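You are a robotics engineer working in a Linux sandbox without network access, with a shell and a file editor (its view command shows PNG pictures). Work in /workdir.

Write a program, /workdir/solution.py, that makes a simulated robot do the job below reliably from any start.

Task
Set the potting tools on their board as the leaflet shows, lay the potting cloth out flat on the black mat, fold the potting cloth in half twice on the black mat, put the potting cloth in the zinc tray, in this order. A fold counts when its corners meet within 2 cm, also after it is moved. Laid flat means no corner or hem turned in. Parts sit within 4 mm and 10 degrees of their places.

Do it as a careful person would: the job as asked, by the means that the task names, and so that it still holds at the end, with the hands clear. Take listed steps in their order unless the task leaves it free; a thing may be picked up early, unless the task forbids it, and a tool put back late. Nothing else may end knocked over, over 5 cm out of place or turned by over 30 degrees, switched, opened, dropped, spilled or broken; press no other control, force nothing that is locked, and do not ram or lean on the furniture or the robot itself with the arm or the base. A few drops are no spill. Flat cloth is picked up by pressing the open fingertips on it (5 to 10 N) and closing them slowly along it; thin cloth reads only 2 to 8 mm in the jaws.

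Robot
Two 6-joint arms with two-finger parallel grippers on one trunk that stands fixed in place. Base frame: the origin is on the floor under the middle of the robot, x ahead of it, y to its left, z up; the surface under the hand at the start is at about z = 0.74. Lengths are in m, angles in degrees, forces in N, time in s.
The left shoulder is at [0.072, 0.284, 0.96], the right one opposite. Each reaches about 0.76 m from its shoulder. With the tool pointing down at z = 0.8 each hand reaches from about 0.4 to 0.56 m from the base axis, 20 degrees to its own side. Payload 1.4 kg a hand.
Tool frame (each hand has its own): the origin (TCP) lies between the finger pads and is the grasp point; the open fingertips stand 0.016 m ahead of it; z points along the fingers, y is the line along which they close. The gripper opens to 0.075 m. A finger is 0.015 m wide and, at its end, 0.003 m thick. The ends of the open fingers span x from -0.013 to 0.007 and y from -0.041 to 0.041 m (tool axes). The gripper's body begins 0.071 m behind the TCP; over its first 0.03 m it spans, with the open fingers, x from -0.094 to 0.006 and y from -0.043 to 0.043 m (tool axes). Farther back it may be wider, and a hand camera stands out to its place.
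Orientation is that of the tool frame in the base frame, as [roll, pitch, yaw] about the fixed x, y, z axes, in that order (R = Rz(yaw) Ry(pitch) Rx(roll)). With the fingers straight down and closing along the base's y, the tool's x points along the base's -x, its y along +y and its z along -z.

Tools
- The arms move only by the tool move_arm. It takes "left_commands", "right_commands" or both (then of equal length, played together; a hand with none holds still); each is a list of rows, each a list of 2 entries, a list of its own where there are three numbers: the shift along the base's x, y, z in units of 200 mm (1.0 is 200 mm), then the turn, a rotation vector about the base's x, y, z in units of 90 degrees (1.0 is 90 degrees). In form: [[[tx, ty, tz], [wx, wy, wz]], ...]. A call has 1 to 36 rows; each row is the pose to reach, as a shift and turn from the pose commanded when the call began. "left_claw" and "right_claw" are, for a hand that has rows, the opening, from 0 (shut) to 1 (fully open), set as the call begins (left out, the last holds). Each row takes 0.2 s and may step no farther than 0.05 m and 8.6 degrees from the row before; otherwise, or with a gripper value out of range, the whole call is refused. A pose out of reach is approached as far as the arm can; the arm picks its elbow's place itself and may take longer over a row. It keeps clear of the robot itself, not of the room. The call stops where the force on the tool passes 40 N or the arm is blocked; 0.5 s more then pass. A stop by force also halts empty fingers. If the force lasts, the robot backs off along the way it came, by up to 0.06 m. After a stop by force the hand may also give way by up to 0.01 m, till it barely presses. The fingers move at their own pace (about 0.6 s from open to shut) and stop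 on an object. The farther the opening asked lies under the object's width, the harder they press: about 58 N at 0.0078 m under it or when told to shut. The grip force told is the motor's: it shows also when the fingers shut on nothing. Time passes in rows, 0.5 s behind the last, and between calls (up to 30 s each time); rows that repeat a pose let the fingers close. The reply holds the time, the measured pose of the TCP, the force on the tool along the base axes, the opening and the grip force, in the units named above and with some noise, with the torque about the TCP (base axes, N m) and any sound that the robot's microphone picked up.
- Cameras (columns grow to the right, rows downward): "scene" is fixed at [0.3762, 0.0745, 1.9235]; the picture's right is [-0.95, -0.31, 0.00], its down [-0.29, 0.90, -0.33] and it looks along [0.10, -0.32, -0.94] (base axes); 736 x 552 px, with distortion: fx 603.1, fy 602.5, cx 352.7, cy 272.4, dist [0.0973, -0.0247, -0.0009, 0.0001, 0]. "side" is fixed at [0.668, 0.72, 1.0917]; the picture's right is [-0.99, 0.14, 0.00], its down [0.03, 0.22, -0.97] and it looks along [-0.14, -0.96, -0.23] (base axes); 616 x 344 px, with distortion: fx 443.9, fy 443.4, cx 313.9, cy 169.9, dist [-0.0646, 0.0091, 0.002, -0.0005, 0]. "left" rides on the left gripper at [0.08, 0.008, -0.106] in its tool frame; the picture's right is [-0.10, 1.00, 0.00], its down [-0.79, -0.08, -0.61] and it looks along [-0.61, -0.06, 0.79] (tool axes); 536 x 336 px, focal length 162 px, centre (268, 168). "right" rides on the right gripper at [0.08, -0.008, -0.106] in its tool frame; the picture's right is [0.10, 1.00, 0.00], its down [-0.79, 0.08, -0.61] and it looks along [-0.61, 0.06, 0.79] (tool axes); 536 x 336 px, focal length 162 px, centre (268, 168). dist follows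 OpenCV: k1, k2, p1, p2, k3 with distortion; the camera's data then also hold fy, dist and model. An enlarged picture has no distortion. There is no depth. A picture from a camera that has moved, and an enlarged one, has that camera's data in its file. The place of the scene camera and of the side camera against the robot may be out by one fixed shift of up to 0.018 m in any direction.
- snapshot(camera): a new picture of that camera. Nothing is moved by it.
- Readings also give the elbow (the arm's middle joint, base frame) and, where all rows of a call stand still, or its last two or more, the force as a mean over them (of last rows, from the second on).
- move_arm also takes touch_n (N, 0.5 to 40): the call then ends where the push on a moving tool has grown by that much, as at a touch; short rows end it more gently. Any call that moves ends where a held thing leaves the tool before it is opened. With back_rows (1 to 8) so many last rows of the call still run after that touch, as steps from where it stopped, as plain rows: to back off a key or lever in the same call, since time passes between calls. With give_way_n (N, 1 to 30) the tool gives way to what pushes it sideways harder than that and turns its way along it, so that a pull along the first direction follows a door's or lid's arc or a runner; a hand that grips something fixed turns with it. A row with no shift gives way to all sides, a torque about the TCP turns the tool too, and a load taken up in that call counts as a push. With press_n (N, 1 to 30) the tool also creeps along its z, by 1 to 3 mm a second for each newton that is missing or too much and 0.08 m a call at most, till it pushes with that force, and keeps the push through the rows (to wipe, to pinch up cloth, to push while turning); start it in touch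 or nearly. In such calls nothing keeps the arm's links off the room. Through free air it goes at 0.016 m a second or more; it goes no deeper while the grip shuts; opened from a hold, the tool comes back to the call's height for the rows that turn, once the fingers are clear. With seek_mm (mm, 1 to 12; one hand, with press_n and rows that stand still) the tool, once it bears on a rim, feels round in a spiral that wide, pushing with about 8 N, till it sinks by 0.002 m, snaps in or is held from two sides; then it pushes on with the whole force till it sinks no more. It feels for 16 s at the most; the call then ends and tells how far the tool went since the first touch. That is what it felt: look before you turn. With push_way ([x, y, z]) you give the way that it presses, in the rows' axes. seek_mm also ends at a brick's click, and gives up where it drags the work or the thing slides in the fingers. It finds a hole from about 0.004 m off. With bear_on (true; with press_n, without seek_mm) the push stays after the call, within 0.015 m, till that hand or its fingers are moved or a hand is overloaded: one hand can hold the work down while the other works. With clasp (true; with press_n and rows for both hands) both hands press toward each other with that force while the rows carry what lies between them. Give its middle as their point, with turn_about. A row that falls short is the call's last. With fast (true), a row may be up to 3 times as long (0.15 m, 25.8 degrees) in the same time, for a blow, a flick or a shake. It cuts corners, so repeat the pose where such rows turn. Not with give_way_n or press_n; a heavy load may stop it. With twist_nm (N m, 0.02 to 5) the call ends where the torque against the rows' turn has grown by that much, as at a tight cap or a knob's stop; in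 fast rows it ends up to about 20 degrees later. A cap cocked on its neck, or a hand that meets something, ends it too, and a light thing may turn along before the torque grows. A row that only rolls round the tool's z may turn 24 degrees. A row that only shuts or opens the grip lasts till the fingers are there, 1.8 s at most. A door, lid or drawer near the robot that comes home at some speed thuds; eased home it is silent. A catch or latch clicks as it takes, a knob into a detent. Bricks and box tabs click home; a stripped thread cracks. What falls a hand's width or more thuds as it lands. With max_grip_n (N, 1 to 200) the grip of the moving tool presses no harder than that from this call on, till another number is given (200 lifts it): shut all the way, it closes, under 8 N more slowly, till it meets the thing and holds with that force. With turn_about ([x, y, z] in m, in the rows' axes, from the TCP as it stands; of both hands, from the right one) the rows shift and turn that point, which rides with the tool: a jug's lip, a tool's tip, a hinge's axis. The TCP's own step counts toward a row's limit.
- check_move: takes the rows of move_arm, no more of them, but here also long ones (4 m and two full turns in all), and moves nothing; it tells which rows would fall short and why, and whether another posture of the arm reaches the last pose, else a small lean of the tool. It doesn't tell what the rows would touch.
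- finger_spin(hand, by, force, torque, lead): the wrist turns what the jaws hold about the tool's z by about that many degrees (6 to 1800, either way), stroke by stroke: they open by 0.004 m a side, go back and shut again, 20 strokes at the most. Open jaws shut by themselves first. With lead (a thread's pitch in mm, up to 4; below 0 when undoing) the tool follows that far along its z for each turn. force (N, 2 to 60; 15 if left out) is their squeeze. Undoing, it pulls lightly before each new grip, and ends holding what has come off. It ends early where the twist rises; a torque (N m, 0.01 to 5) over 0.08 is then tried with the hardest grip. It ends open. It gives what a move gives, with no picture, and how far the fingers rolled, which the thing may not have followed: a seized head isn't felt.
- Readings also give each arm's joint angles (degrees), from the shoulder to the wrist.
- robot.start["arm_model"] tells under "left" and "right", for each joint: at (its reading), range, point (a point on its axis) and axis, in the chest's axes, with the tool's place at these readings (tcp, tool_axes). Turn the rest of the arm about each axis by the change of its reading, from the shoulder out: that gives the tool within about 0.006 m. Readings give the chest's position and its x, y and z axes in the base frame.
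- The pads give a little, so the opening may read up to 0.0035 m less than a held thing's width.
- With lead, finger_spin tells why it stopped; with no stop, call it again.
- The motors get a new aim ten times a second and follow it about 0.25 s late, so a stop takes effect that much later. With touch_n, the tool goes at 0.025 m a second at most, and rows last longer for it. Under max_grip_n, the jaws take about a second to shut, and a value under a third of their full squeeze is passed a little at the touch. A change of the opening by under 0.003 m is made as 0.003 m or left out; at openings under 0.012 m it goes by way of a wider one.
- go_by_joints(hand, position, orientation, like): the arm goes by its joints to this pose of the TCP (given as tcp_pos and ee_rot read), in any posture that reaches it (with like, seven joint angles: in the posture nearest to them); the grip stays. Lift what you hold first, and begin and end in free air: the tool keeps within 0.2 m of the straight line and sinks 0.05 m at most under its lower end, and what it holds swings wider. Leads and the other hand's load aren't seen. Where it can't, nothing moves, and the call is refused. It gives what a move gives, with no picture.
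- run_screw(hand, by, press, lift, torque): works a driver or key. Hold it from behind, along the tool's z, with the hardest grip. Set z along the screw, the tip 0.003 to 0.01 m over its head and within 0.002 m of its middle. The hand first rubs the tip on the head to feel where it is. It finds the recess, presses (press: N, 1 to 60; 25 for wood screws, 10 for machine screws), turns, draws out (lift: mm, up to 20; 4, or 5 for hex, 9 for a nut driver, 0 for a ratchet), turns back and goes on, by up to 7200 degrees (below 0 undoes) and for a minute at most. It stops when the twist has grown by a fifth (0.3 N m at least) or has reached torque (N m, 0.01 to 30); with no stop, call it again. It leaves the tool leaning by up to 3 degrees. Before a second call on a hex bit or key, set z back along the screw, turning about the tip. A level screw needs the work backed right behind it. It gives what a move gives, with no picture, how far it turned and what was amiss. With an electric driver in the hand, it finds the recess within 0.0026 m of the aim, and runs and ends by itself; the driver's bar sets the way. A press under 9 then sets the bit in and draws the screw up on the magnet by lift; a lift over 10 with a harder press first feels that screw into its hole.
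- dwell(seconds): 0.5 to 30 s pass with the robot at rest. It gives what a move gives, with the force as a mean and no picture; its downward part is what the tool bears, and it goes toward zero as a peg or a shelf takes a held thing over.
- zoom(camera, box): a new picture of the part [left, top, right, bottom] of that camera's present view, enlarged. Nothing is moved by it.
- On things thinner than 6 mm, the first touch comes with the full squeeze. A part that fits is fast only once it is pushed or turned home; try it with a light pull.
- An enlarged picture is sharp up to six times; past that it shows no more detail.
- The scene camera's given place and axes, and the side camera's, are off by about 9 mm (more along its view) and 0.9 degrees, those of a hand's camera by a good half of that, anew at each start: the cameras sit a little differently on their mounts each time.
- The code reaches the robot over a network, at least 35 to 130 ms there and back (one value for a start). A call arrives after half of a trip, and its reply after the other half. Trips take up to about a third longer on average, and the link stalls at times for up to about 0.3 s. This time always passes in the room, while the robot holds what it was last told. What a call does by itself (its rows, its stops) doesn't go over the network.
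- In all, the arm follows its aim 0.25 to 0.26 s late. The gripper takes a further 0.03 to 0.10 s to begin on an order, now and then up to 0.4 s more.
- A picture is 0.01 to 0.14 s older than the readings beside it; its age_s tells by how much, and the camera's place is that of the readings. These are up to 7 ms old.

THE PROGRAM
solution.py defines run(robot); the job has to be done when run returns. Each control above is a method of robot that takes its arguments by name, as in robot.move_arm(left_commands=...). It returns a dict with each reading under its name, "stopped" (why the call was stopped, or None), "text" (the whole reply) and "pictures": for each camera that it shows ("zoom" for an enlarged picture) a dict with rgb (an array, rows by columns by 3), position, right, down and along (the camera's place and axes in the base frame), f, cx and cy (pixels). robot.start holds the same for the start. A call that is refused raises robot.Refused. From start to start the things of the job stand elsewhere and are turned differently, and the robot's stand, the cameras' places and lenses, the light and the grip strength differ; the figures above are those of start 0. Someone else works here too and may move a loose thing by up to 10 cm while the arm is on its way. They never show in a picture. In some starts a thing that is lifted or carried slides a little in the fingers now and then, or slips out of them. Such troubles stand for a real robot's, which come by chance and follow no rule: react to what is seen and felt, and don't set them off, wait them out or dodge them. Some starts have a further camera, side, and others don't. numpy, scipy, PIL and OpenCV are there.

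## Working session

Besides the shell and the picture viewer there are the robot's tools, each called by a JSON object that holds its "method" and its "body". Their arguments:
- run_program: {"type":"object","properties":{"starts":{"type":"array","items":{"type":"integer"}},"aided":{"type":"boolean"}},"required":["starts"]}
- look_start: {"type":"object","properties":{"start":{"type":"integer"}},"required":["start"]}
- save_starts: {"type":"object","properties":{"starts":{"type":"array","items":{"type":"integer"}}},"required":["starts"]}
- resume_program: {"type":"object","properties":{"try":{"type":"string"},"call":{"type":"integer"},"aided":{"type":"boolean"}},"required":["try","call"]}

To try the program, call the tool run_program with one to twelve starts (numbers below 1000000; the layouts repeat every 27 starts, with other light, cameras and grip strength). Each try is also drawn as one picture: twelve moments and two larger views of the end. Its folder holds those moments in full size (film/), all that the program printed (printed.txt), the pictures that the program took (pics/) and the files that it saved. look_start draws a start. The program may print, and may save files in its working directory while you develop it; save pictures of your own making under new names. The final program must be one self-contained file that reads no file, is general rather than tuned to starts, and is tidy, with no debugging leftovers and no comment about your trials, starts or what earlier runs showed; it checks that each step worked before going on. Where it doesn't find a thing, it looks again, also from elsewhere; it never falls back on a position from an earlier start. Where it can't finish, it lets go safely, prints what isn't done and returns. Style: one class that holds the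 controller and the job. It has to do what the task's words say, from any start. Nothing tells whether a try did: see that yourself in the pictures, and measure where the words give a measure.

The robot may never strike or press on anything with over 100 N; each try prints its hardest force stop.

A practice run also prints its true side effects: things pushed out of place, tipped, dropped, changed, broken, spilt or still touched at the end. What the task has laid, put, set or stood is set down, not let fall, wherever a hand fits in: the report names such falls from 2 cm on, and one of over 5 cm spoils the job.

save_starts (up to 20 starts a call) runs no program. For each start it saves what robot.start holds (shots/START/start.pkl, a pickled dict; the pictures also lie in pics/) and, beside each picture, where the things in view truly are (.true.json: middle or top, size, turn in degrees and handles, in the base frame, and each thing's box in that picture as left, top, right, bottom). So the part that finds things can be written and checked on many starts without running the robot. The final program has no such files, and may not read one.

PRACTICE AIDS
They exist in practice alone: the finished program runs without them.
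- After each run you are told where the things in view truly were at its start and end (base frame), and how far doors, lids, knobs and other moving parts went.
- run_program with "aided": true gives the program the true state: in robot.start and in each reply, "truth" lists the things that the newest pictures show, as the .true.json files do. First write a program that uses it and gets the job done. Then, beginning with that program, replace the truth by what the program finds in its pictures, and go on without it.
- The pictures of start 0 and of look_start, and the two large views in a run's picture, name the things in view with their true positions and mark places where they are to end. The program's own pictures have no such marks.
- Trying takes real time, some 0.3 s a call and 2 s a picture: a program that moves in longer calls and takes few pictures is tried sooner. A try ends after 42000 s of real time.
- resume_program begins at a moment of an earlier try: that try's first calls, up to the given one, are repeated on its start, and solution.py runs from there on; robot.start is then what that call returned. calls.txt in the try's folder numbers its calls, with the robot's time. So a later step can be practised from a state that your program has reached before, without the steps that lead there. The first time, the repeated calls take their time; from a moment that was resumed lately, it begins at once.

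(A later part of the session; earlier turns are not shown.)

```bash
cd /workdir && cat src/q_fold.py src/r_job.py
```

```text
    # ------------------------------------------------------------ folding

    def footprint_costs(self, ground, middles, u, half):
        """How unfit the mat is for a rectangle of cloth at these middles, with its first half size along u."""
        shape = box_grid((0, 0), half, 0.02)[:, :2] @ np.array([u, across(u)])
        return map_value(ground, ground.cost, np.asarray(middles)[..., None, :] + shape).mean(-1)

    def crease_grips(self, view, corners, sides, insets):
        """The ways for two hands to pinch a crease that runs from the middle of one of these sides to the opposite one."""
        halves, grips = (corners + np.roll(corners, -1, 0)) / 2, []
        for k in sides:
            u = unit(halves[k] - halves[k - 2])
            left, right = inset_point(view, halves[k], -u, insets[k]), inset_point(view, halves[k - 2], u, insets[k - 2])
            poses, cost = self.pinch_pair({"left": left, "right": right}, heading(across(u)), FOLD_GAP)
            grips.append(NS(u=u, middle=(left + right) / 2, reach=norm(left - right) / 2, poses=poses, cost=cost))
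        return [grip for grip in grips if grip.cost < 50]

    def fold_places(self, grips, sequel):
        """Where cloth that hangs from its crease may be laid, best first; sequel(way) rates the way that the crease comes to face."""
        ground, middles, places = self.ground_costs(), box_grid(self.mat[:2, 3], (0.14, 0.14), 0.014)[:, :2], []
        for grip, side in itertools.product(grips, (1, -1)):
            way = side * across(grip.u)
            cost = (grip.cost + sequel(way) + 8 * self.footprint_costs(ground, middles, grip.u, (grip.reach + HEM_INSET + 0.01, HALF_SIDE / 2 + 0.015))
                    + 0.1 * map_value(ground, ground.cost, middles - way * (HALF_SIDE / 2 + FOLD_DRAG)) + np.linalg.norm(middles - grip.middle, axis=1))
            for h in HANDS:
                end = middles + SIDE[h] * grip.u * grip.reach + way * (HALF_SIDE / 2 - RIDGE)
                last, first = (np.linalg.norm(p - SHOULDER[h][:2], axis=1) for p in (end, end - way * (HALF_SIDE + FOLD_DRAG)))
                cost = cost + (8 * np.maximum(last - 0.5, 0) + 8 * np.maximum(first - 0.6, 0) + 8 * np.maximum(0.26 - np.minimum(last, first), 0)
                               + 15 * np.maximum(0.06 - map_value(ground, ground.room, end), 0))
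            places += [NS(cost=float(cost[k]), grip=grip, way=way, middle=middles[k]) for k in np.argsort(cost)[[0, 8, 30, 80]]]
        return sorted(places, key=lambda place: place.cost)

    def plan_folds(self, grips, tilts, sequel):
        """Ways to lift the cloth by its crease and lay it down with the fingers so tilted, best first."""
        found = []
        for place in self.fold_places(grips, sequel):
            grip = place.grip
            lay = [lift_to(place.middle + place.way * (HALF_SIDE / 2 - RIDGE - back), MAT_Z + height + 0.003 * tilts[-1]) for back, height in FOLD_ROUTE]
            route = np.array([lift_to(grip.middle, MAT_Z + HALF_SIDE + 0.032), *lay])
            turns = [turn(tilt * lift_to(across(place.way), 0.0)) for tilt in (0, *tilts)]
            place.plans, effort = self.plan_routes(grip.poses, {h: route + lift_to(SIDE[h] * grip.reach * grip.u, 0.0) for h in HANDS},
                                                   {h: [R @ grip.poses[h][:3, :3] for R in turns] for h in HANDS}, creased=True)
            place.parts = (grip.cost, place.cost, effort)  # DEV
            place.cost += 0.2 * effort
            found += [place] if effort < 50 else []
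            if len(found) == 6:
                break
        return sorted(found, key=lambda place: place.cost)

    def to_tray(self):
        return unit(self.tray[:2, 3] - self.mat[:2, 3])

    def first_folds(self, view):
        return self.plan_folds(self.crease_grips(view, squareness(view).corners, range(4), [HEM_INSET] * 4), FIRST_TILTS, lambda way: -0.2 * way @ self.to_tray())

    def second_folds(self, view, strip):
        return self.plan_folds(self.crease_grips(view, strip.corners, (0, 2), STRIP_INSETS), SECOND_TILTS, lambda way: -0.3 * unit(way + strip.facing) @ self.to_tray())

    def strip_places(self, strip):
        """The strip's present place and the best place on the mat for its second fold, each with its cost."""
        ground, middles = self.ground_costs(), np.vstack([strip.middle, box_grid(self.mat[:2, 3], (0.14, 0.14), 0.014)[:, :2]])
        reach, places = np.max([np.linalg.norm(middles - SHOULDER[h][:2], axis=1) for h in HANDS], 0), []
        for swing in np.radians(np.roll(np.arange(-120, 121, 10), -12)):
            facing = direction(heading(strip.facing) + swing)
            cost = (6 * self.footprint_costs(ground, middles, facing, (HALF_SIDE / 2 + 0.01, HALF_SIDE + 0.01)) + 0.25 * abs(swing)
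                    + 2 * np.linalg.norm(middles - strip.middle, axis=1) - 0.3 * facing @ self.to_tray() + 5 * np.maximum(reach - 0.46, 0))
            for k in [0] * (not places) + list(np.argsort(cost)[[0, 5, 15]]):
                span = ((HALF_SIDE - sum(STRIP_INSETS)) / 2 - 0.004 * bool(places)) * facing
                grip = min(self.pinch_pair({"left": middles[k] + s * span, "right": middles[k] - s * span}, heading(across(facing)), FOLD_GAP)[1] for s in (1, -1))
                places.append(NS(cost=cost[k] + grip, middle=middles[k], swing=swing, grip=grip))
        return places[0], min(places[1:], key=lambda place: place.cost)

    def steer_strip(self, strip, place):
        """Draws the strip by the corner, and in the way, that bring it nearest to a place."""
        ground, options, length = self.ground_costs(), [], across(strip.facing)
        for corner, angle, run in itertools.product(strip.corners, np.radians(range(0, 101, 20)), (0.025, 0.05, 0.09, 0.13)):
            out, aside = (u * np.sign(u @ (corner - strip.middle)) for u in (length, strip.facing))
            point, by = corner - 0.028 * (out + aside), run * (math.cos(angle) * out + math.sin(angle) * aside)
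            corners, swing = towed(strip.corners, point, by)
            lying = self.footprint_costs(ground, corners.mean(0), direction(heading(length) + swing), (HALF_SIDE, HALF_SIDE / 2))
            cramped = max(0.03 - map_value(ground, ground.room, point + by), 0) + 0.01 * map_value(ground, ground.cost, np.array([point, point + by])).sum()
            options.append((0.3 * abs(place.swing - swing) + norm(place.middle - corners.mean(0)) + 0.15 * lying + 3 * cramped + 0.1 * run, point, by, swing))
        return any(self.draw_cloth(*option[1:]) for option in sorted(options, key=lambda o: o[0])[:25])

    def arrange_strip(self, closed):
        """Turns and straightens the strip until both hands can take it across its middle; gives the view and the strip, or None."""
        for attempt in range(14):
            view = self.cloth_in_sight()
            strip = view and oblong(view, closed)
            if not strip or not 0.4 < view.share < 0.56:
                return None
            closed, short, (here, best) = strip.facing, CLOTH_SIDE - strip.sides[[0, 2]], self.strip_places(strip)
            flaw = max(*short, *strip.ragged[[0, 2]], 0.7 * strip.skew)
            dev_strip(self, view, strip, flaw, here, best)  # DEV
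            if attempt == 13 and flaw < 0.02:
                return view, strip
            if flaw < 0.035 and (here.grip > best.grip + 1.2 or here.cost > best.cost + 0.5 + 0.15 * attempt):
                self.steer_strip(strip, best)
            elif flaw > 0.008 + 0.0004 * attempt:
                k = 2 * int(short.argmax())
                ends = sorted(((k, k + 1), (k + 1, k)), key=lambda e: (strip.corners[e[0]] - strip.corners[e[1]]) @ (strip.middle - best.middle))
                any(self.draw_cloth(strip.corners[i] + 0.04 * unit(strip.middle - strip.corners[i]) + 0.01 * unit(strip.corners[3 - i] - strip.corners[i]),
                                    (0.015 + flaw) * unit(strip.corners[i] - strip.corners[other])) for i, other in ends)
            else:
                return view, strip
        return None

    def fold(self, view, places):
        """Pinches the crease with both hands, lifts the cloth and lays it at the first passable place; gives that place, or None."""
        for place in places:
            poses = place.grip.poses
            for hand, T in poses.items():
                if norm(self.where(hand) - shifted(T, 0.06 * UP)) > 0.1:
                    self.travel(hand, shifted(T, 0.06 * UP), FOLD_GAP, still=2)
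            if self.passable({h: [T, *place.plans[h]] for h, T in poses.items()}):
                break
        else:
            return None
        dev_place(self, place)  # DEV
        shifts = {h: self.cloth_shift(h, view, apply(T, FINGERTIP)[:2]) for h, T in poses.items()}
        if any(shift is None for shift in shifts.values()):
            return None
        held = self.pinch({h: shifted(T, lift_to(shifts[h], 0.0)) for h, T in poses.items()}, FOLD_GAP, 0.012, 0.003)
        dev_ridge(self, view, place, shifts)  # DEV
        if not held:
            self.let_go(HANDS, FOLD_GAP)
            return None
        self.follow(place.plans, 0.03, free=False)
        dev_laid(self)  # DEV
        self.release_crease(HANDS)
        return place

    def release_crease(self, hands):
        """Opens a little and draws the fingers back off the crease."""
        if max(self.tip(h)[2] for h in hands) > MAT_Z + 0.03:
            return self.put_down()
        self.work_jaws(hands, 0.016)
        back = {h: shifted(self.where(h), 0.004 * UP - 0.035 * self.where(h)[:3, 2]) for h in hands}
        return self.follow({h: [T, shifted(T, 0.05 * UP)] for h, T in back.items()}, 0.02, still=0)

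    def fold_once(self):
        """Lays the cloth out flat and folds it in half; gives the way that the crease faces, or None."""
        for _ in range(4):
            view = self.lay_flat()
            if view is None:
                break
            dev_stage(self, 'flat')  # DEV
            place = self.fold(view, self.first_folds(view))
            if place:
                return place.way
        return None

    def fold_again(self, closed):
        """Folds the strip, whose crease faces this way, in half; gives the ways that both creases face, or None."""
        dev_stage(self, 'fold1', closed)  # DEV
        for _ in range(3):
            view, strip = self.arrange_strip(closed) or (None, None)
            if strip is None:
                break
            dev_stage(self, 'strip', strip.facing)  # DEV
            closed, place = strip.facing, self.fold(view, self.second_folds(view, strip))
            if place:
                return closed, place.way
        return None

    # ------------------------------------------------------------ taking the folded cloth to the tray

    def aim_packet(self, creases):
        """Turns the folded cloth until its closed corner points at the tray; gives its view and outline, or None if it is not folded."""
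        for attempt in range(5):
            view = self.cloth_in_sight()
            if view is None or not 0.19 < view.share < 0.32:
                return None
            packet = oblong(view, creases[1])
            packet.creases = across(packet.facing) * np.sign(across(packet.facing) @ creases[0]), packet.facing
            swing = wrap(heading(self.tray[:2, 3] - packet.middle) - heading(sum(packet.creases)))
            dev_packet(self, view, packet, swing)  # DEV
            if abs(swing) < 0.3 or attempt == 4:
                break
            swing = next((s for s in np.clip(swing, -1.4, 1.4) * np.array([1, 0.6, 0.3]) if self.draw_cloth(packet.middle, np.zeros(2), s, 0.06)), 0.0)
            creases = [direction(heading(way) + swing) for way in packet.creases]
        return view, packet

    def plan_tow(self, point, along, by):
        """How one hand takes the folded cloth by its crease at a point and tows it, low, over the rim into the tray."""
        route = [*lift_to([point + 0.04 * unit(by), point + by - 0.03 * unit(by)], MAT_Z + TOW_HEIGHT), lift_to(point + by, TRAY_Z + 0.009)]
        best = NS(cost=math.inf)
        for hand in HANDS:
            poses, costs = self.pinch_options(hand, point, along, TOW_GAP, 0.0, height=MAT_Z + 0.007)
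            for half in np.split(np.arange(len(poses)), 2):
                k = half[costs[half].argmin()]
                if costs[k] < min(best.cost, 50):
                    plans, cost = self.plan_routes({hand: poses[k]}, {hand: route}, creased=True)
                    if cost < 50 and costs[k] + 0.2 * cost < best.cost:
                        best = NS(cost=costs[k] + 0.2 * cost, hand=hand, pose=poses[k], plans=plans)
        return best

    def tow(self, view, packet, aside, wary):
        """Takes the folded cloth this far from its closed corner and tows it into the tray; tells whether it was held."""
        k = int((packet.corners[1] - packet.corners[0]) @ packet.creases[0] > 0)
        apex, along, back = packet.corners[k], packet.corners[1 - k] - packet.corners[k], packet.corners[3 - k] - packet.corners[k]
        point = apex + unit(back) * max(norm(back) - HALF_SIDE + RIDGE - 0.008, 0.003) + aside * unit(along)
        by = self.tray[:2, 3] - packet.middle
        plan = self.plan_tow(point, heading(across(along)), by + 0.015 * unit(by))
        log('   tow', plan.cost, plan.cost < 50 and plan.hand, 'size', packet.sides)  # DEV
        if plan.cost >= 50:
            return False
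        hand = plan.hand
        self.travel(hand, shifted(plan.pose, 0.06 * UP), TOW_GAP, still=2)
        shift = self.cloth_shift(hand, view, point)
        if shift is None and wary:
            return False
        T = plan.pose if shift is None else shifted(plan.pose, lift_to(shift / 2, 0.0))
        for goal, step in ((shifted(T, 0.035 * UP), 0.02), (T, 0.012)):
            self.follow({hand: [goal]}, step)
            self.settle(hand, goal, 0.002, 2)
        self.work_jaws([hand], 0, 2, max_grip_n=25)
        log('   tow grip', self.gap(hand))  # DEV
        if not self.holds_cloth(hand):
            self.let_go([hand], TOW_GAP)
            return False
        self.follow(plan.plans, 0.025, free=False)
        dev_laid(self)  # DEV
        self.release_crease([hand])
        return True

    def settle_in_tray(self):
        """Slides the folded cloth off the tray's rim, square into its middle; gives the view of it once it lies inside, or None."""
        for attempt in range(4):
            self.park()
            self.track_furniture(self.picture("scene"))
            view = self.look_at_cloth("scene", self.tray[:2, 3], 0.3)
            if view is None:
                break
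            margin = (TRAY_HALF - np.abs(apply(inverse(self.tray), lift_to(view.outline, TRAY_Z))[:, :2])).min()
            dev_tray(self, view, margin)  # DEV
            if margin > (0.026, 0.016, 0.008, 0.004)[attempt]:
                return view
            packet = oblong(view, self.tray[:2, 0])
            if attempt == 3 or norm(packet.middle - self.tray[:2, 3]) > 0.11:
                break
            swing = 0.8 * wrap(heading(self.tray[:, 0]) - heading(packet.facing))
            self.draw_cloth(packet.middle, self.tray[:2, 3] - packet.middle, swing, 0.06, TRAY_Z + 0.002)
        return None

    def stow_cloth(self, creases):
        """Brings the folded cloth, whose creases face these ways, into the tray; tells whether it lies there and is still folded."""
        dev_stage(self, 'fold2', creases)  # DEV
        for attempt, aside in enumerate((0.03, 0.03, 0.045, 0.06, 0.03)):
            view, packet = self.aim_packet(creases) or (None, None)
            if packet is None:
                break
            creases, view = packet.creases, self.tow(view, packet, aside, attempt < 1) and self.settle_in_tray()
            if view:
                return 0.19 < view.share < 0.32
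        return False

    # ------------------------------------------------------------ the job

    def take_bearings(self):
        """Finds mat, board and tray and measures the arms against them; tells whether it found them."""
        self.park()
        if not any(self.survey() for _ in range(3)):
            return False
        self.calibrate()
        self.review()
        return True

    def fill_board(self):
        self.clear_board()
        return self.set_tools()

    def put_cloth_away(self):
        """Lays the cloth out, folds it twice and puts it in the tray; it begins anew where a step has not worked."""
        self.clear_tray()
        dev_stage(self, 'items')  # DEV
        for _ in range(4):
            closed = self.fold_once()
            creases = None if closed is None else self.fold_again(closed)
            if creases is not None and self.stow_cloth(creases):
                return True
        return False

    def perform(self):
        """Takes the steps in their order until one fails; gives those that are not done."""
        steps = {"finding mat, board and tray": self.take_bearings, "setting the tools on their board": self.fill_board,
                 "laying out and folding the cloth and putting it in the tray": self.put_cloth_away}
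        undone = list(itertools.dropwhile(lambda name: steps[name](), steps))
        if self.homes and not self.return_furniture():
            undone.append("putting board and tray back in their places")
        self.park()
        return undone
```

```bash
cd /workdir && cat src/e_cloth_vision.py
```

```text
# ---------------------------------------------------------------- seeing the cloth

CLOTH_SIDE = 0.376
STRIPE_PERIOD, STRIPE_WIDTH = 0.0463, 0.003
STRIPE_INSETS = np.arange(-0.006, 0.0101, 0.002)
PLAN_STEP, SPOT_STEP = 0.001, 0.006
PINCH_GAP, FOLD_GAP, STROKE_GAP, HEM_INSET = 0.045, 0.05, 0.02, 0.014
STRIP_INSETS = (HEM_INSET, 0.0, 0.026, 0.0)
FLAT_FLAW, STROKE_LAG, HEAP_SHARE = 0.007, 0.004, 0.22
# A pinch leaves a lasting crease, which would curl a corner that is nearer than this.
CORNER_ROOM = 0.072
HALF_SIDE, FOLD_DRAG, RIDGE = CLOTH_SIDE / 2, 0.03, 0.024
TOW_GAP, TOW_HEIGHT = 0.036, 0.035
# The way of the fingertips as they lay down cloth that hangs from a crease: how far from their last place, and how high.
FOLD_ROUTE = ((0.24, 0.2), (0.22, 0.18), (0.14, 0.15), (0.105, 0.129), (0.065, 0.094), (0.02, 0.035), (0.0, 0.007))
# How far the fingers are tilted toward the trailing cloth along that way, in each of the two folds.
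FIRST_TILTS, SECOND_TILTS = (0, 0, 0, 0, 0, 0.8, 0.8), (0.9, 0.9, 0.9, 0.9, 0.9, 0.8, 0.4)


def across(v):
    """The level vector a quarter turn to the left."""
    v = np.asarray(v, float)
    return np.stack([-v[..., 1], v[..., 0]], -1)


def map_value(ground, layer, points):
    i = np.clip(np.round((np.asarray(points)[..., :2] - ground.origin) / 0.01).astype(int), 0, len(layer) - 1)
    return layer[i[..., 0], i[..., 1]]


def plan_points(middle, half):
    ticks = np.arange(-half, half, PLAN_STEP)
    return np.stack(np.meshgrid(middle[0] + ticks, middle[1] + ticks), -1)


def plan_sample(view, layer, points):
    return sample(layer, (np.asarray(points)[..., :2] - view.origin) / PLAN_STEP)


def cloth_view(origin, tones, unknown, near=None):
    """The cloth in a plan of colour tones: its mask, its outline (anticlockwise, every 2 mm) and its stripes."""
    smooth = cv2.GaussianBlur(tones, (0, 0), 1.0)
    warm = (smooth[..., 0] - smooth[..., 1] > 0.17) & (smooth[..., 0] > 0.035) & (smooth[..., 0] < 0.6) & (smooth[..., 2] > 3.45) & ~unknown
    warm = cv2.morphologyEx(warm.astype(np.uint8), cv2.MORPH_OPEN, np.ones((5, 5), np.uint8))
    contours = cv2.findContours(cv2.morphologyEx(warm, cv2.MORPH_CLOSE, np.ones((3, 3), np.uint8)), cv2.RETR_EXTERNAL,
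                                cv2.CHAIN_APPROX_NONE)[0]
    contours = [c for c in contours if cv2.contourArea(c) > 0.002 / PLAN_STEP ** 2]
    if not contours:
        return None
    contour = max(contours, key=lambda c: cv2.contourArea(c) if near is None
                  else cv2.pointPolygonTest(c, ((near - origin) / PLAN_STEP).tolist(), True))
    mask = cv2.fillPoly(np.zeros_like(warm), [contour], 1).astype(np.float32)
    line = ndimage.gaussian_filter1d(contour[:, 0].astype(float), 1.5, axis=0, mode="wrap")
    line = line if cv2.contourArea(contour, True) > 0 else line[::-1]
    run = np.r_[0, np.cumsum(np.linalg.norm(np.diff(line, axis=0, append=line[:1]), axis=1))]
    outline = np.stack([np.interp(np.arange(0, run[-1], 2.0), run[:-1], c, period=run[-1]) for c in line.T], 1)
    view = NS(origin=np.asarray(origin), mask=mask, red=smooth[..., 0].copy(), bright=smooth[..., 2].copy(),
              outline=origin + outline * PLAN_STEP, share=float(mask.sum()) * (PLAN_STEP / CLOTH_SIDE) ** 2,
              middle=origin + np.argwhere(mask).mean(0)[::-1] * PLAN_STEP,
              depth=cv2.distanceTransform(mask.astype(np.uint8), cv2.DIST_L2, 5) * PLAN_STEP,
              unknown=cv2.dilate(unknown.astype(np.float32), np.ones((9, 9), np.uint8)))
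    view.corners = outline_corners(view)
    return view


def stripe_match(view, grid, along, inward, phases):
    """How well the stripes in grids (n x along x inward) fit those by a hem, with the cross stripes at the best of these phases."""
    def stripes(ticks, firsts):
        return np.exp(-0.5 * (((ticks - firsts[:, None] + STRIPE_PERIOD / 2) % STRIPE_PERIOD - STRIPE_PERIOD / 2) / STRIPE_WIDTH) ** 2)

    models = (stripes(along, phases)[:, None, :, None] + stripes(inward, STRIPE_INSETS)[:, None]).reshape(-1, len(along) * len(inward)).T
    grid = grid.reshape(-1, len(models), 2)
    inside, red = plan_sample(view, view.depth, grid) > 0.002, np.minimum(plan_sample(view, view.red, grid), 0.25)
    count = inside.sum(1, keepdims=True) + 1e-9
    red = (red - (red * inside).sum(1, keepdims=True) / count) * inside
    spread = inside @ models ** 2 - (inside @ models) ** 2 / count
    scores = red @ models / np.sqrt((red ** 2).sum(1, keepdims=True) * np.maximum(spread, 0) + 1e-9)
    return scores.max(1) * (inside.mean(1) > 0.6)


def outline_corners(view):
    """The points of the outline that stick out, each rated as a corner of the cloth's own (0 to 1)."""
    P = view.outline
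    ahead, behind = (np.roll(P, -s * 15, 0) - np.roll(P, -s * 2, 0) for s in (1, -1))
    opening = np.arctan2((across(ahead) * behind).sum(1), (ahead * behind).sum(1)) % (2 * math.pi)
    chord = np.linalg.norm(np.roll(P, -10, 0) - np.roll(P, 10, 0), axis=1) + (opening > 2.5)
    corners, ticks = [], np.arange(0.003, 0.059, 0.002)
    for i in np.flatnonzero((chord == ndimage.minimum_filter1d(chord, 17, mode="wrap")) & (opening < 2.4)):
        lines, bend = [], 0.0
        for s in (1, -1):
            arc = P[(i + s * np.arange(3, 20)) % len(P)]
            _, spread, axes = np.linalg.svd(arc - arc.mean(0))
            lines.append((arc.mean(0), axes[0] * np.sign(axes[0] @ (arc[-1] - arc[0]))))
            bend = max(bend, spread[1] / math.sqrt(len(arc)))
        (a, u), (b, v) = lines
        angle = math.atan2(across(u) @ v, u @ v) % (2 * math.pi)
        tip = a + u * (across(v) @ (b - a)) / (across(v) @ u) if 0.5 < angle < 2.5 else P[i]
        blunt = float(np.linalg.norm(P - tip, axis=1).min())
        tip = tip if blunt < 0.008 else P[i]
        stripes = stripe_match(view, tip + ticks[:, None, None] * u + ticks[:, None] * v, ticks, ticks, STRIPE_INSETS)[0]
        own = (np.clip((stripes - 0.35) / 0.35, 0, 1) * np.clip(1.5 - abs(angle - math.pi / 2) / 0.4, 0, 1)
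               * np.clip(1.6 - blunt / 0.006, 0, 1) * np.clip(1.6 - bend / 0.002, 0.2, 1))
        if not plan_sample(view, view.unknown, P[None, i:i + 1])[0, 0]:
            pointed = np.clip((0.108 - norm(P[i - 30] - P[(i + 30) % len(P)])) / 0.024, 0, 1)
            corners.append(NS(tip=tip, own=float(own), pointed=float(pointed)))
    return corners


def tucked_corners(view, edge, along):
    """Where the hems that run from a corner in sight must end, if they are folded under where the outline turns."""
    tips = []
    for corner, s in itertools.product([c for c in view.corners if c.own > 0.5], (1, -1)):
        walk = (np.linalg.norm(edge - corner.tip, axis=1).argmin() + s * np.arange(75)) % len(edge)
        turned = np.flatnonzero(s * (across(along[walk[12:52]]) * along[walk[20:60]]).sum(1) > 0.5)
        if len(turned):
            k = turned[0] + 20
            hem, fold = s * along[walk[k - 8]], along[walk[k + 8]]
            tips.append(edge[walk[k]] + (CLOTH_SIDE - 0.02 - k * SPOT_STEP) * (2 * (hem @ fold) * fold - hem))
    return tips


def edge_spots(view):
    """Places for a pinch, every 6 mm along the outline: how much the edge there looks like a hem, and how near a corner may be."""
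    P = view.outline
    smooth = ndimage.uniform_filter1d(P, 15, axis=0, mode="wrap")[::3]
    chords = (np.roll(P, -13, 0) - np.roll(P, 13, 0))[::3]
    along = chords / np.linalg.norm(chords, axis=1, keepdims=True)
    ticks, phases, match = np.arange(-0.03, 0.031, 0.002), np.arange(0, STRIPE_PERIOD, 0.002), 0.0
    for depths in (np.arange(0.003, 0.036, 0.002), np.arange(0.003, 0.059, 0.002)):
        grid = smooth[:, None, None] + ticks[:, None, None] * along[:, None, None] + depths[:, None] * across(along)[:, None, None]
        match = match + stripe_match(view, grid, ticks, depths, phases) / 2
    hem = np.clip((match - 0.5) / 0.25, 0, 1) * np.clip((np.linalg.norm(chords, axis=1) - 0.046) / 0.004, 0, 1)
    points = smooth + across(along) * (HEM_INSET + 0.008 * (1.2 - hem))[:, None]
    footing = plan_sample(view, view.depth, points[:, None] + np.array([-0.5, 0.5])[:, None] * PINCH_GAP * along[:, None]).min(1)
    risks = [(c.tip, max(c.own, 0.6 * c.pointed), CORNER_ROOM) for c in view.corners] + [(p, 0.5, 0.06) for p in tucked_corners(view, smooth, along)]
    risk = np.max([rate * np.clip((room - np.linalg.norm(points - tip, axis=1)) / 0.025, 0, 1) for tip, rate, room in risks] + [0 * hem], 0)
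    seen = plan_sample(view, view.unknown, smooth[None])[0] == 0
    return NS(edge=smooth, points=points, along=along, hem=hem * seen, match=match, worth=hem - 2 * risk - 100 * np.maximum(0.009 - footing, 0) - 3 * ~seen)


def shared_hem(spots):
    """For each two spots, how long the outline between them is and how surely it is one and the same hem (0 to 1)."""
    first, count = np.arange(len(spots.hem))[:, None], len(spots.hem)
    steps, total = np.maximum((first.T - first) % count, 1), np.cumsum(np.tile(spots.hem, 2))
    straight = np.linalg.norm(spots.edge[:, None] - spots.edge, axis=2) / (SPOT_STEP * steps)
    sure = (np.clip(((total[first + steps] - total[first]) / steps - 0.45) / 0.3, 0, 1) * np.clip((straight - 0.9) / 0.05, 0, 1)
            * np.minimum(spots.hem[:, None], spots.hem))
    return SPOT_STEP * np.minimum(steps, steps.T), np.maximum(sure, sure.T)


def hem_corners(view):
    """Where the lines along the four sides of a roughly oblong outline meet, anticlockwise."""
    P = view.outline
    corners = cv2.boxPoints(cv2.minAreaRect((P * 1000).astype(np.float32))) / 1000.0
    corners = corners[np.argsort([heading(c - view.middle) for c in corners])]
    for scale in (0.02, 0.012, 0.007, 0.004, 0.003):
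        lines = []
        for a, b in zip(corners, np.roll(corners, -1, 0)):
            u = unit(b - a)
            along, inward = (P - a) @ u, (P - a) @ across(u)
            weight = (np.abs(along - norm(b - a) / 2) < norm(b - a) / 2 - 0.008) / (1 + (inward / scale) ** 2) + 1e-9
            slope, offset = np.polyfit(along, inward, 1, w=weight)
            lines.append((a + offset * across(u), u + slope * across(u)))
        corners = np.array([a + u * (across(v) @ (b - a)) / (across(v) @ u) for (a, u), (b, v) in zip(lines[-1:] + lines, lines)])
    return corners


def squareness(view):
    """The corners of an outspread cloth, how much is missing at each, and how much each side and diagonal is short."""
    corners = hem_corners(view)
    for corner in view.corners:
        k = np.linalg.norm(corners - corner.tip, axis=1).argmin()
        if corner.own > 0.5 and norm(corners[k] - corner.tip) < 0.02:
            corners[k] = corner.tip
    sides = np.roll(corners, -1, 0) - corners
    tree = cKDTree(view.outline)
    marks = corners[:, None] + np.linspace(0.1, 0.9, 25)[:, None] * sides[:, None]
    notches = (tree.query(marks)[0] * (plan_sample(view, view.mask, marks) < 0.5)).max(1)
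    found = NS(corners=corners, middle=corners.mean(0), missing=tree.query(corners)[0], notches=notches,
               short=CLOTH_SIDE - np.linalg.norm(sides, axis=1),
               slack=CLOTH_SIDE * math.sqrt(2) - np.linalg.norm(np.roll(corners, 2, 0) - corners, axis=1))
    found.flaw = max(found.missing.max(), notches.max(), np.abs(found.short).max(), 0.7 * found.slack.max(), 0.25 * (0.995 - view.share))
    return found


def inset_point(view, point, inward, inset):
    """The place this far inside the cloth's edge, on the line through a point near that edge."""
    line = point + np.outer(np.arange(-0.03, 0.03, 0.0005), inward)
    return line[(plan_sample(view, view.mask, line[None])[0] > 0.5).argmax()] + inset * inward


def oblong(view, closed):
    """The folded cloth's corners, anticlockwise from the edge that about faces a direction; its sides; and how far it is from a rectangle."""
    corners = hem_corners(view)
    corners = np.roll(corners, -int(np.argmax([across(unit(a - b)) @ closed for a, b in zip(corners, np.roll(corners, -1, 0))])), 0)
    sides = np.roll(corners, -1, 0) - corners
    marks = corners[:, None] + np.linspace(0.08, 0.92, 25)[:, None] * sides[:, None]
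    skew = abs(norm(corners[0] - corners[2]) - norm(corners[1] - corners[3]))
    return NS(corners=corners, middle=corners.mean(0), sides=np.linalg.norm(sides, axis=1), facing=across(unit(sides[2] - sides[0])),
              ragged=cKDTree(view.outline).query(marks)[0].max(1), skew=skew)


def towed(corners, point, by):
    """Where a flat thing with these corners goes when it is drawn at a point, and how far it turns."""
    swing, spread = 0.0, 0.28 * ((corners - corners.mean(0)) ** 2).sum(1).mean()
    for _ in range(5):
        arm = point - corners.mean(0)
        step = across(arm) @ by / 5 / (spread + arm @ arm)
        corners, point, swing = point + by / 5 + (corners - point) @ turn(step * UP)[:2, :2].T, point + by / 5, swing + step
    return corners, swing
```

```bash
cd /workdir && diff <(cat tmp/src_ctx14/p_cloth.py) src/p_cloth.py | head -400; diff tmp/src_ctx14/e_cloth_vision.py src/e_cloth_vision.py | grep '^<' | head -120
```

```text
65c65
<             self.follow({h: [shifted(T, 0.014 * UP)] for h, T in aims.items()}, 0.03)
---
>             self.follow({h: [shifted(T, z * UP) for z in (0.027, 0.02, 0.014)] for h, T in aims.items()}, 0.025)
68c68
<             self.follow({h: [shifted(T, 0.001 * UP)] for h, T in aims.items()}, 0.008, free=False, still=1)
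---
>             self.follow({h: [shifted(T, 0.001 * UP)] for h, T in aims.items()}, 0.006, free=False, still=1)
112c112
<         wider = plan_sample(view, view.red, plan_points(point, 0.075))
---
>         wider = plan_sample(view, view.red, plan_points(point, 0.082))
115c115
<         shift = 0.015 - ((np.array(cv2.minMaxLoc(scores)[3]) + 0.5) / 4 - 0.5) * PLAN_STEP
---
>         shift = 0.022 - ((np.array(cv2.minMaxLoc(scores)[3]) + 0.5) / 4 - 0.5) * PLAN_STEP
117c117
<         return shift if scores.max() > 0.6 and np.abs(shift).max() < 0.013 else None
---
>         return shift if scores.max() > 0.6 and np.abs(shift).max() < 0.021 else None
211,230c211,230
<     def choose_grips(self, view, trailing, rng, noise):
<         """The two points of the outline that are most worth holding, each with its hand."""
<         def worth(c):
<             out = c.tip - view.middle
<             return (c.own + 0.25 * np.clip((2.0 - c.angle) / 0.5, 0, 1) + 1.5 * norm(out) + rng.normal(0, noise)
<                     + (0.3 * np.clip(unit(out) @ trailing, -0.5, 0.5) if trailing is not None else 0))
< 
<         rated = [(worth(c), c) for c in view.corners]
<         pairs = []
<         for (worth_a, a), (worth_b, b) in itertools.permutations(rated, 2):
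<             span = a.tip - b.tip
<             length = norm(span)
<             score = worth_a + worth_b - 8 * max(0.2 - length, 0) - 0.35 * (1 - span[1] / length)
<             if view.share > 0.35:
<                 score += 0.6 * (0.28 < length < 0.41 and hem_between(view, a, b)) - 1.2 * (length > 0.42)
<             if span[1] > -0.3 * length and length > 0.1:
<                 pairs.append((score, {"left": a, "right": b}))
<         best = None
<         for score, pair in sorted(pairs, key=lambda p: -p[0])[:10]:
<             if best is not None and score < best[0]:
---
>     def edge_grip(self, hand, spots, k):
>         """A pinch at one of the spots, closing along the edge."""
>         T, effort = self.pinch_pose(hand, spots.points[k], heading(spots.along[k]), PINCH_GAP)
>         return NS(point=spots.points[k], inside=across(spots.along[k]), hem=spots.hem[k], pose=T, axes=T[:3, :3], effort=effort)
> 
>     def choose_grips(self, view, trailing, rng, noise, both=True):
>         """The two spots of the outline that are most worth holding, each with its hand; or else one spot, by the heap's longest tail."""
>         spots = edge_spots(view)
>         count = len(spots.hem)
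>         worth = spots.worth + ndimage.gaussian_filter1d(rng.normal(0, 5 * noise, count), 7, mode="wrap")
>         worth += 0 if trailing is None else np.clip(3 * (spots.points - view.middle) @ trailing, -0.25, 0.1)
>         left, right = (worth - 0.15 * np.repeat([self.edge_grip(h, spots, (k + 1) % count).effort for k in range(0, count, 3)], 3)[:count]
>                        for h in HANDS)
>         span, (run, sure) = spots.points[:, None] - spots.points, shared_hem(spots)
>         length = np.linalg.norm(span, axis=2) + 1e-9
>         score = (left[:, None] + right + sure * np.interp(run, [0.1, 0.19, 0.235, 0.28], [0.3, 1.5, 1.6, 0]) + 2.5 * np.minimum(length, 0.28)
>                  - 8 * np.maximum(0.17 - length, 0) - 0.35 * (1 - span[..., 1] / length) - 50 * ((span[..., 1] < -0.3 * length) | (length < 0.11)))
>         for _ in range(25 * both):
>             i, k = np.unravel_index(score.argmax(), score.shape)
>             if score[i, k] < (2 if view.share < HEAP_SHARE else -1):
232,252c232,256
<             grips = {h: self.corner_grip(h, view, pair[h], pair[OTHER[h]].tip) for h in HANDS}
<             score -= sum(0.15 * g.effort + 8 * max(g.cost - 0.04, 0) for g in grips.values())
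<             if max(g.effort for g in grips.values()) < 50 and (best is None or score > best[0]):
<                 if self.arms_apart({h: grips[h].pose[None] for h in HANDS}, PINCH_GAP).min() > 0.025:
<                     best = (score, grips)
<         return best and best[1]
< 
<     def corner_grip(self, hand, view, corner, toward):
<         """A pinch at a corner that closes along the hem leading toward another place."""
<         other = unit(toward - corner.tip)
<         along = max(corner.sides, key=lambda s: s @ other) if corner.angle > 1.1 else unit(sum(corner.sides))
<         best = None
<         for k, way in enumerate([along, unit(sum(corner.sides)), across(along)]):
<             grip = grip_by_corner(view, corner, heading(way), PINCH_GAP, 0.0 if corner.own > 0.5 and k != 1 else 0.5)
<             grip.pose, grip.effort = self.pinch_pose(hand, grip.point, grip.along, PINCH_GAP)
<             grip.effort += 1.5 * k
<             best = grip if best is None or grip.effort < best.effort else best
<             if best.effort < 1.5:
<                 break
<         best.corner, best.toward, best.axes = corner, toward, best.pose[:3, :3]
<         return best
---
>             grips = {"left": self.edge_grip("left", spots, i), "right": self.edge_grip("right", spots, k)}
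>             if max(g.effort for g in grips.values()) < 50 and self.arms_apart({h: grips[h].pose[None] for h in HANDS}, PINCH_GAP).min() > 0.035:
>                 for grip in grips.values():
>                     grip.shared = sure[i, k] > 0.5
>                 log('   pair score %.2f worth %.2f %.2f sure %.1f run %.3f len %.3f' % (score[i, k], spots.worth[i], spots.worth[k], sure[i, k], run[i, k], length[i, k]), [round(g.effort, 1) for g in grips.values()])  # DEV
>                 return grips
>             score[np.ix_(length[i] < 0.016, length[k] < 0.016)] = -math.inf
>         core = view.origin + PLAN_STEP * np.array(cv2.minMaxLoc(view.depth)[3])
>         tail = spots.edge[np.linalg.norm(spots.edge - core, axis=1).argmax()]
>         by_tail = 1.5 * np.exp(-((np.linalg.norm(spots.points - tail, axis=1) - CORNER_ROOM - 0.005) / 0.02) ** 2)
>         hand, rated = max(zip(HANDS, (left + by_tail, right + by_tail)), key=lambda r: r[1].max())
>         grip = self.edge_grip(hand, spots, rated.argmax())
>         return {hand: grip} if grip.effort < 50 else None
> 
>     def grip_anew(self, hand, grip, camera):
>         """The grip at about the same place as a camera shows the cloth now, or None."""
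>         view = self.look_at_cloth(camera, grip.point, 0.13)
>         if view is None:
>             return None
>         spots = edge_spots(view)
>         off = np.linalg.norm(spots.points - grip.point, axis=1)
>         k = np.argmax(spots.worth - (off / 0.03) ** 2 + across(spots.along) @ grip.inside)
>         again = self.edge_grip(hand, spots, k)
>         log('   moved', hand, camera, np.round((again.point - grip.point) * 1e3), 'hem %.1f worth %.1f' % (again.hem, spots.worth[k]))  # DEV
>         return NS(**{**vars(grip), **vars(again)}) if off[k] < 0.045 and spots.worth[k] > -1.5 and again.effort < 50 else None
254,255c258,259
<     def take_corner(self, hand, grip):
<         """Looks at a corner once more and pinches it; gives the grip that holds, or None."""
---
>     def take_edge(self, hand, grip):
>         """Looks at a spot of the edge once more and pinches it; gives the grip that holds, or None."""
257,259c261,262
<             view = self.look_at_cloth("scene", grip.corner.tip, 0.12)
<             seen = [c for c in (view.corners if view else []) if norm(c.tip - grip.corner.tip) < 0.045]
<             if not seen:
---
>             seen = self.grip_anew(hand, grip, "scene")
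>             if seen is None:
261,272c264,271
<                 view = self.look_at_cloth(hand, grip.corner.tip, 0.1)
<                 seen = [c for c in (view.corners if view else []) if norm(c.tip - grip.corner.tip) < 0.045]
<                 log('   hand cam', hand, len(seen))  # DEV
<             if seen:
<                 corner = min(seen, key=lambda c: norm(c.tip - grip.corner.tip) - 0.015 * c.own)
<                 again = self.corner_grip(hand, view, corner, grip.toward)
<                 log('   moved', hand, np.round((again.point - grip.point) * 1e3), 'own %.1f' % corner.own)  # DEV
<                 grip = again if again.effort < 50 else grip
<             inside = unit(sum(grip.corner.sides))
<             T = shifted(grip.pose, np.r_[0.006 * attempt * inside, 0])
<             self.travel(hand, shifted(T, 0.07 * UP), PINCH_GAP + 0.005 * attempt, still=0)
<             if self.pinch({hand: T}, PINCH_GAP + 0.005 * attempt):
---
>                 seen = self.grip_anew(hand, grip, hand)
>             if seen is None:
>                 break
>             grip, gap = seen, PINCH_GAP + 0.005 * attempt
>             T = shifted(grip.pose, lift_to(0.006 * attempt * grip.inside, 0.0))
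>             self.travel(hand, shifted(T, 0.07 * UP), gap, still=0)
>             dev_pinch(self, hand, T)  # DEV
>             if self.pinch({hand: T}, gap):
277,283d275
<     def single_grip(self, view, rng):
<         """A pinch for one hand at some place of the outline that it can reach."""
<         marks = [NS(tip=p, sides=(unit(view.middle - p),) * 2, angle=0.0, own=0.0) for p in view.outline[rng.integers(len(view.outline), size=6)]]
<         grips = [(h, self.corner_grip(h, view, c, view.middle)) for c in view.corners + marks for h in HANDS]
<         hand, grip = min(grips, key=lambda g: 0.15 * g[1].effort - g[1].corner.own + rng.normal(0, 0.4))
<         return {hand: grip} if grip.effort < 50 else None
< 
295c287
<         first = self.lay_options(HANDS, 0.28, [(-0.01, 0.185), (0.35, 0.185)], 0.07)[0]
---
>         first = self.lay_options(HANDS, 0.22, [(-0.01, 0.185), (0.36, 0.185)], 0.07)[0]
308,309c300,301
<         length = float(np.interp(width, [0.15, 0.25, 0.33, 0.40], [0.42, 0.355, 0.35, 0.27]))
<         outline = [(-0.012, max(width / 2 + 0.04, 0.15)), (length, np.interp(width, [0.32, 0.38], [0.185, 0.02]))]
---
>         length = CLOTH_SIDE - HEM_INSET if held["left"].shared else float(np.interp(width, [0.25, 0.4], [0.39, 0.3]))
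>         outline = [(-0.012, max(width / 2 + 0.04, 0.165)), (length, 0.185)]
333c325
<         """Takes the cloth by two corners, or by one, and lays it down anew; gives the way that its free side trails."""
---
>         """Takes the cloth by its edge, with both hands or one, and lays it down anew; gives the way that its free side trails."""
335,336c327,328
<         for hand in sorted(grips, key=lambda h: -grips[h].corner.own):
<             grip = self.take_corner(hand, grips[hand])
---
>         for hand in sorted(grips, key=lambda h: -grips[h].hem):
>             grip = self.take_edge(hand, grips[hand])
339,340c331,332
<                 if len(held) == 1:
<                     self.carry({hand: [self.tip(hand) + np.r_[0.02 * unit(grip.toward - grip.point), 0]]}, still=0)
---
>                 if len(held) < len(grips):
>                     self.carry({hand: [self.tip(hand) + lift_to(0.015 * unit(grips[OTHER[hand]].point - grip.point), 0.0)]}, still=0)
430c422
<             grips = (failed < 3 and self.choose_grips(view, trailing, rng, 0.05 + 0.15 * failed)) or self.single_grip(view, rng)
---
>             grips = self.choose_grips(view, trailing, rng, 0.03 + 0.25 * failed, failed < 3)
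< STRIPE_PERIOD, STRIPE_WIDTH, STRIPE_INSETS = 0.047, 0.003, (0.005, 0.027)
< PLAN_STEP = 0.001
< FLAT_FLAW, STROKE_LAG = 0.007, 0.004
< HALF_SIDE, FOLD_DRAG, FOLD_TILT, RIDGE = CLOTH_SIDE / 2, 0.03, 0.8, 0.024
<     warm = (smooth[..., 0] - smooth[..., 1] > 0.17) & (smooth[..., 0] > 0.035) & (smooth[..., 0] < 0.6) & ~unknown
< def stripe_match(view, tip, sides, size=0.046):
<     """How well the stripes by a corner run as they do at one of the cloth's own corners, and that corner's insets."""
<     ticks = np.arange(0.003, size, 0.0015)
<     grid = tip + ticks[:, None, None] * sides[0] + ticks[None, :, None] * sides[1]
<     inside = plan_sample(view, view.depth, grid) > 0.002
<     if inside.mean() < 0.5:
<         return 0.0, (0, 0)
<     red = plan_sample(view, view.red, grid)[inside]
<     red = unit(np.minimum(red, np.percentile(red, 92)) - np.minimum(red, np.percentile(red, 92)).mean())
<     phases = np.add.outer(STRIPE_INSETS, np.linspace(-0.004, 0.004, 5)).ravel()
<     off = (ticks - phases[:, None] + STRIPE_PERIOD / 2) % STRIPE_PERIOD - STRIPE_PERIOD / 2
<     stripes = np.exp(-0.5 * (off / STRIPE_WIDTH) ** 2)
<     models = np.maximum(stripes[:, None, :, None], stripes[None, :, None, :])[:, :, inside]
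<     models = models - models.mean(2, keepdims=True)
<     scores = models @ red / (np.linalg.norm(models, axis=2) + 1e-9)
<     i, j = np.unravel_index(scores.argmax(), scores.shape)
<     return float(scores[i, j]), (int(i >= 5), int(j >= 5))
<     corners = []
<         stripes, insets = stripe_match(view, tip, (u, v)) if 0.9 < angle < 2.2 else (0.0, (0, 0))
<         own = (np.clip((stripes - 0.3) / 0.35, 0, 1) * np.clip(1.5 - abs(angle - math.pi / 2) / 0.4, 0, 1)
<             corners.append(NS(tip=tip, sides=(u, v), angle=angle, insets=insets, own=float(own), index=i, stripes=stripes, blunt=blunt, bend=bend))
< def grip_by_corner(view, corner, along, gap, play=0.5):
<     """The place next to a corner where both fingertips, closing about along a heading, stand on the cloth."""
<     places = corner.tip + box_grid((0, 0), (0.07, 0.07), 0.002)[:, :2]
<     best = None
<     for off in np.linspace(-play, play, 5):
<         u = direction(along + off)
<         prints = np.array([a * (gap / 2 + 0.0015) * u + b * across(u) for a in (-1, 1) for b in (-0.006, 0.006)])
<         margin = plan_sample(view, view.depth, places[:, None] + prints).min(1)
<         cost = np.linalg.norm(places - corner.tip, axis=1) + 20 * np.maximum(0.005 - margin, 0) + 0.025 * abs(off)
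<         if best is None or cost.min() < best.cost:
<             best = NS(point=places[cost.argmin()], along=along + off, cost=float(cost.min()))
<     return best
< 
< 
< def hem_between(view, a, b):
<     """Whether the outline runs nearly straight from one corner to the other."""
<     count, u = len(view.outline), unit(b.tip - a.tip)
<     for start, end in ((a.index, b.index), (b.index, a.index)):
<         arc = view.outline[(start + np.arange((end - start) % count + 1)) % count]
<         if np.abs((arc - a.tip) @ across(u)).max() < 0.03:
<             return True
<     return False
```

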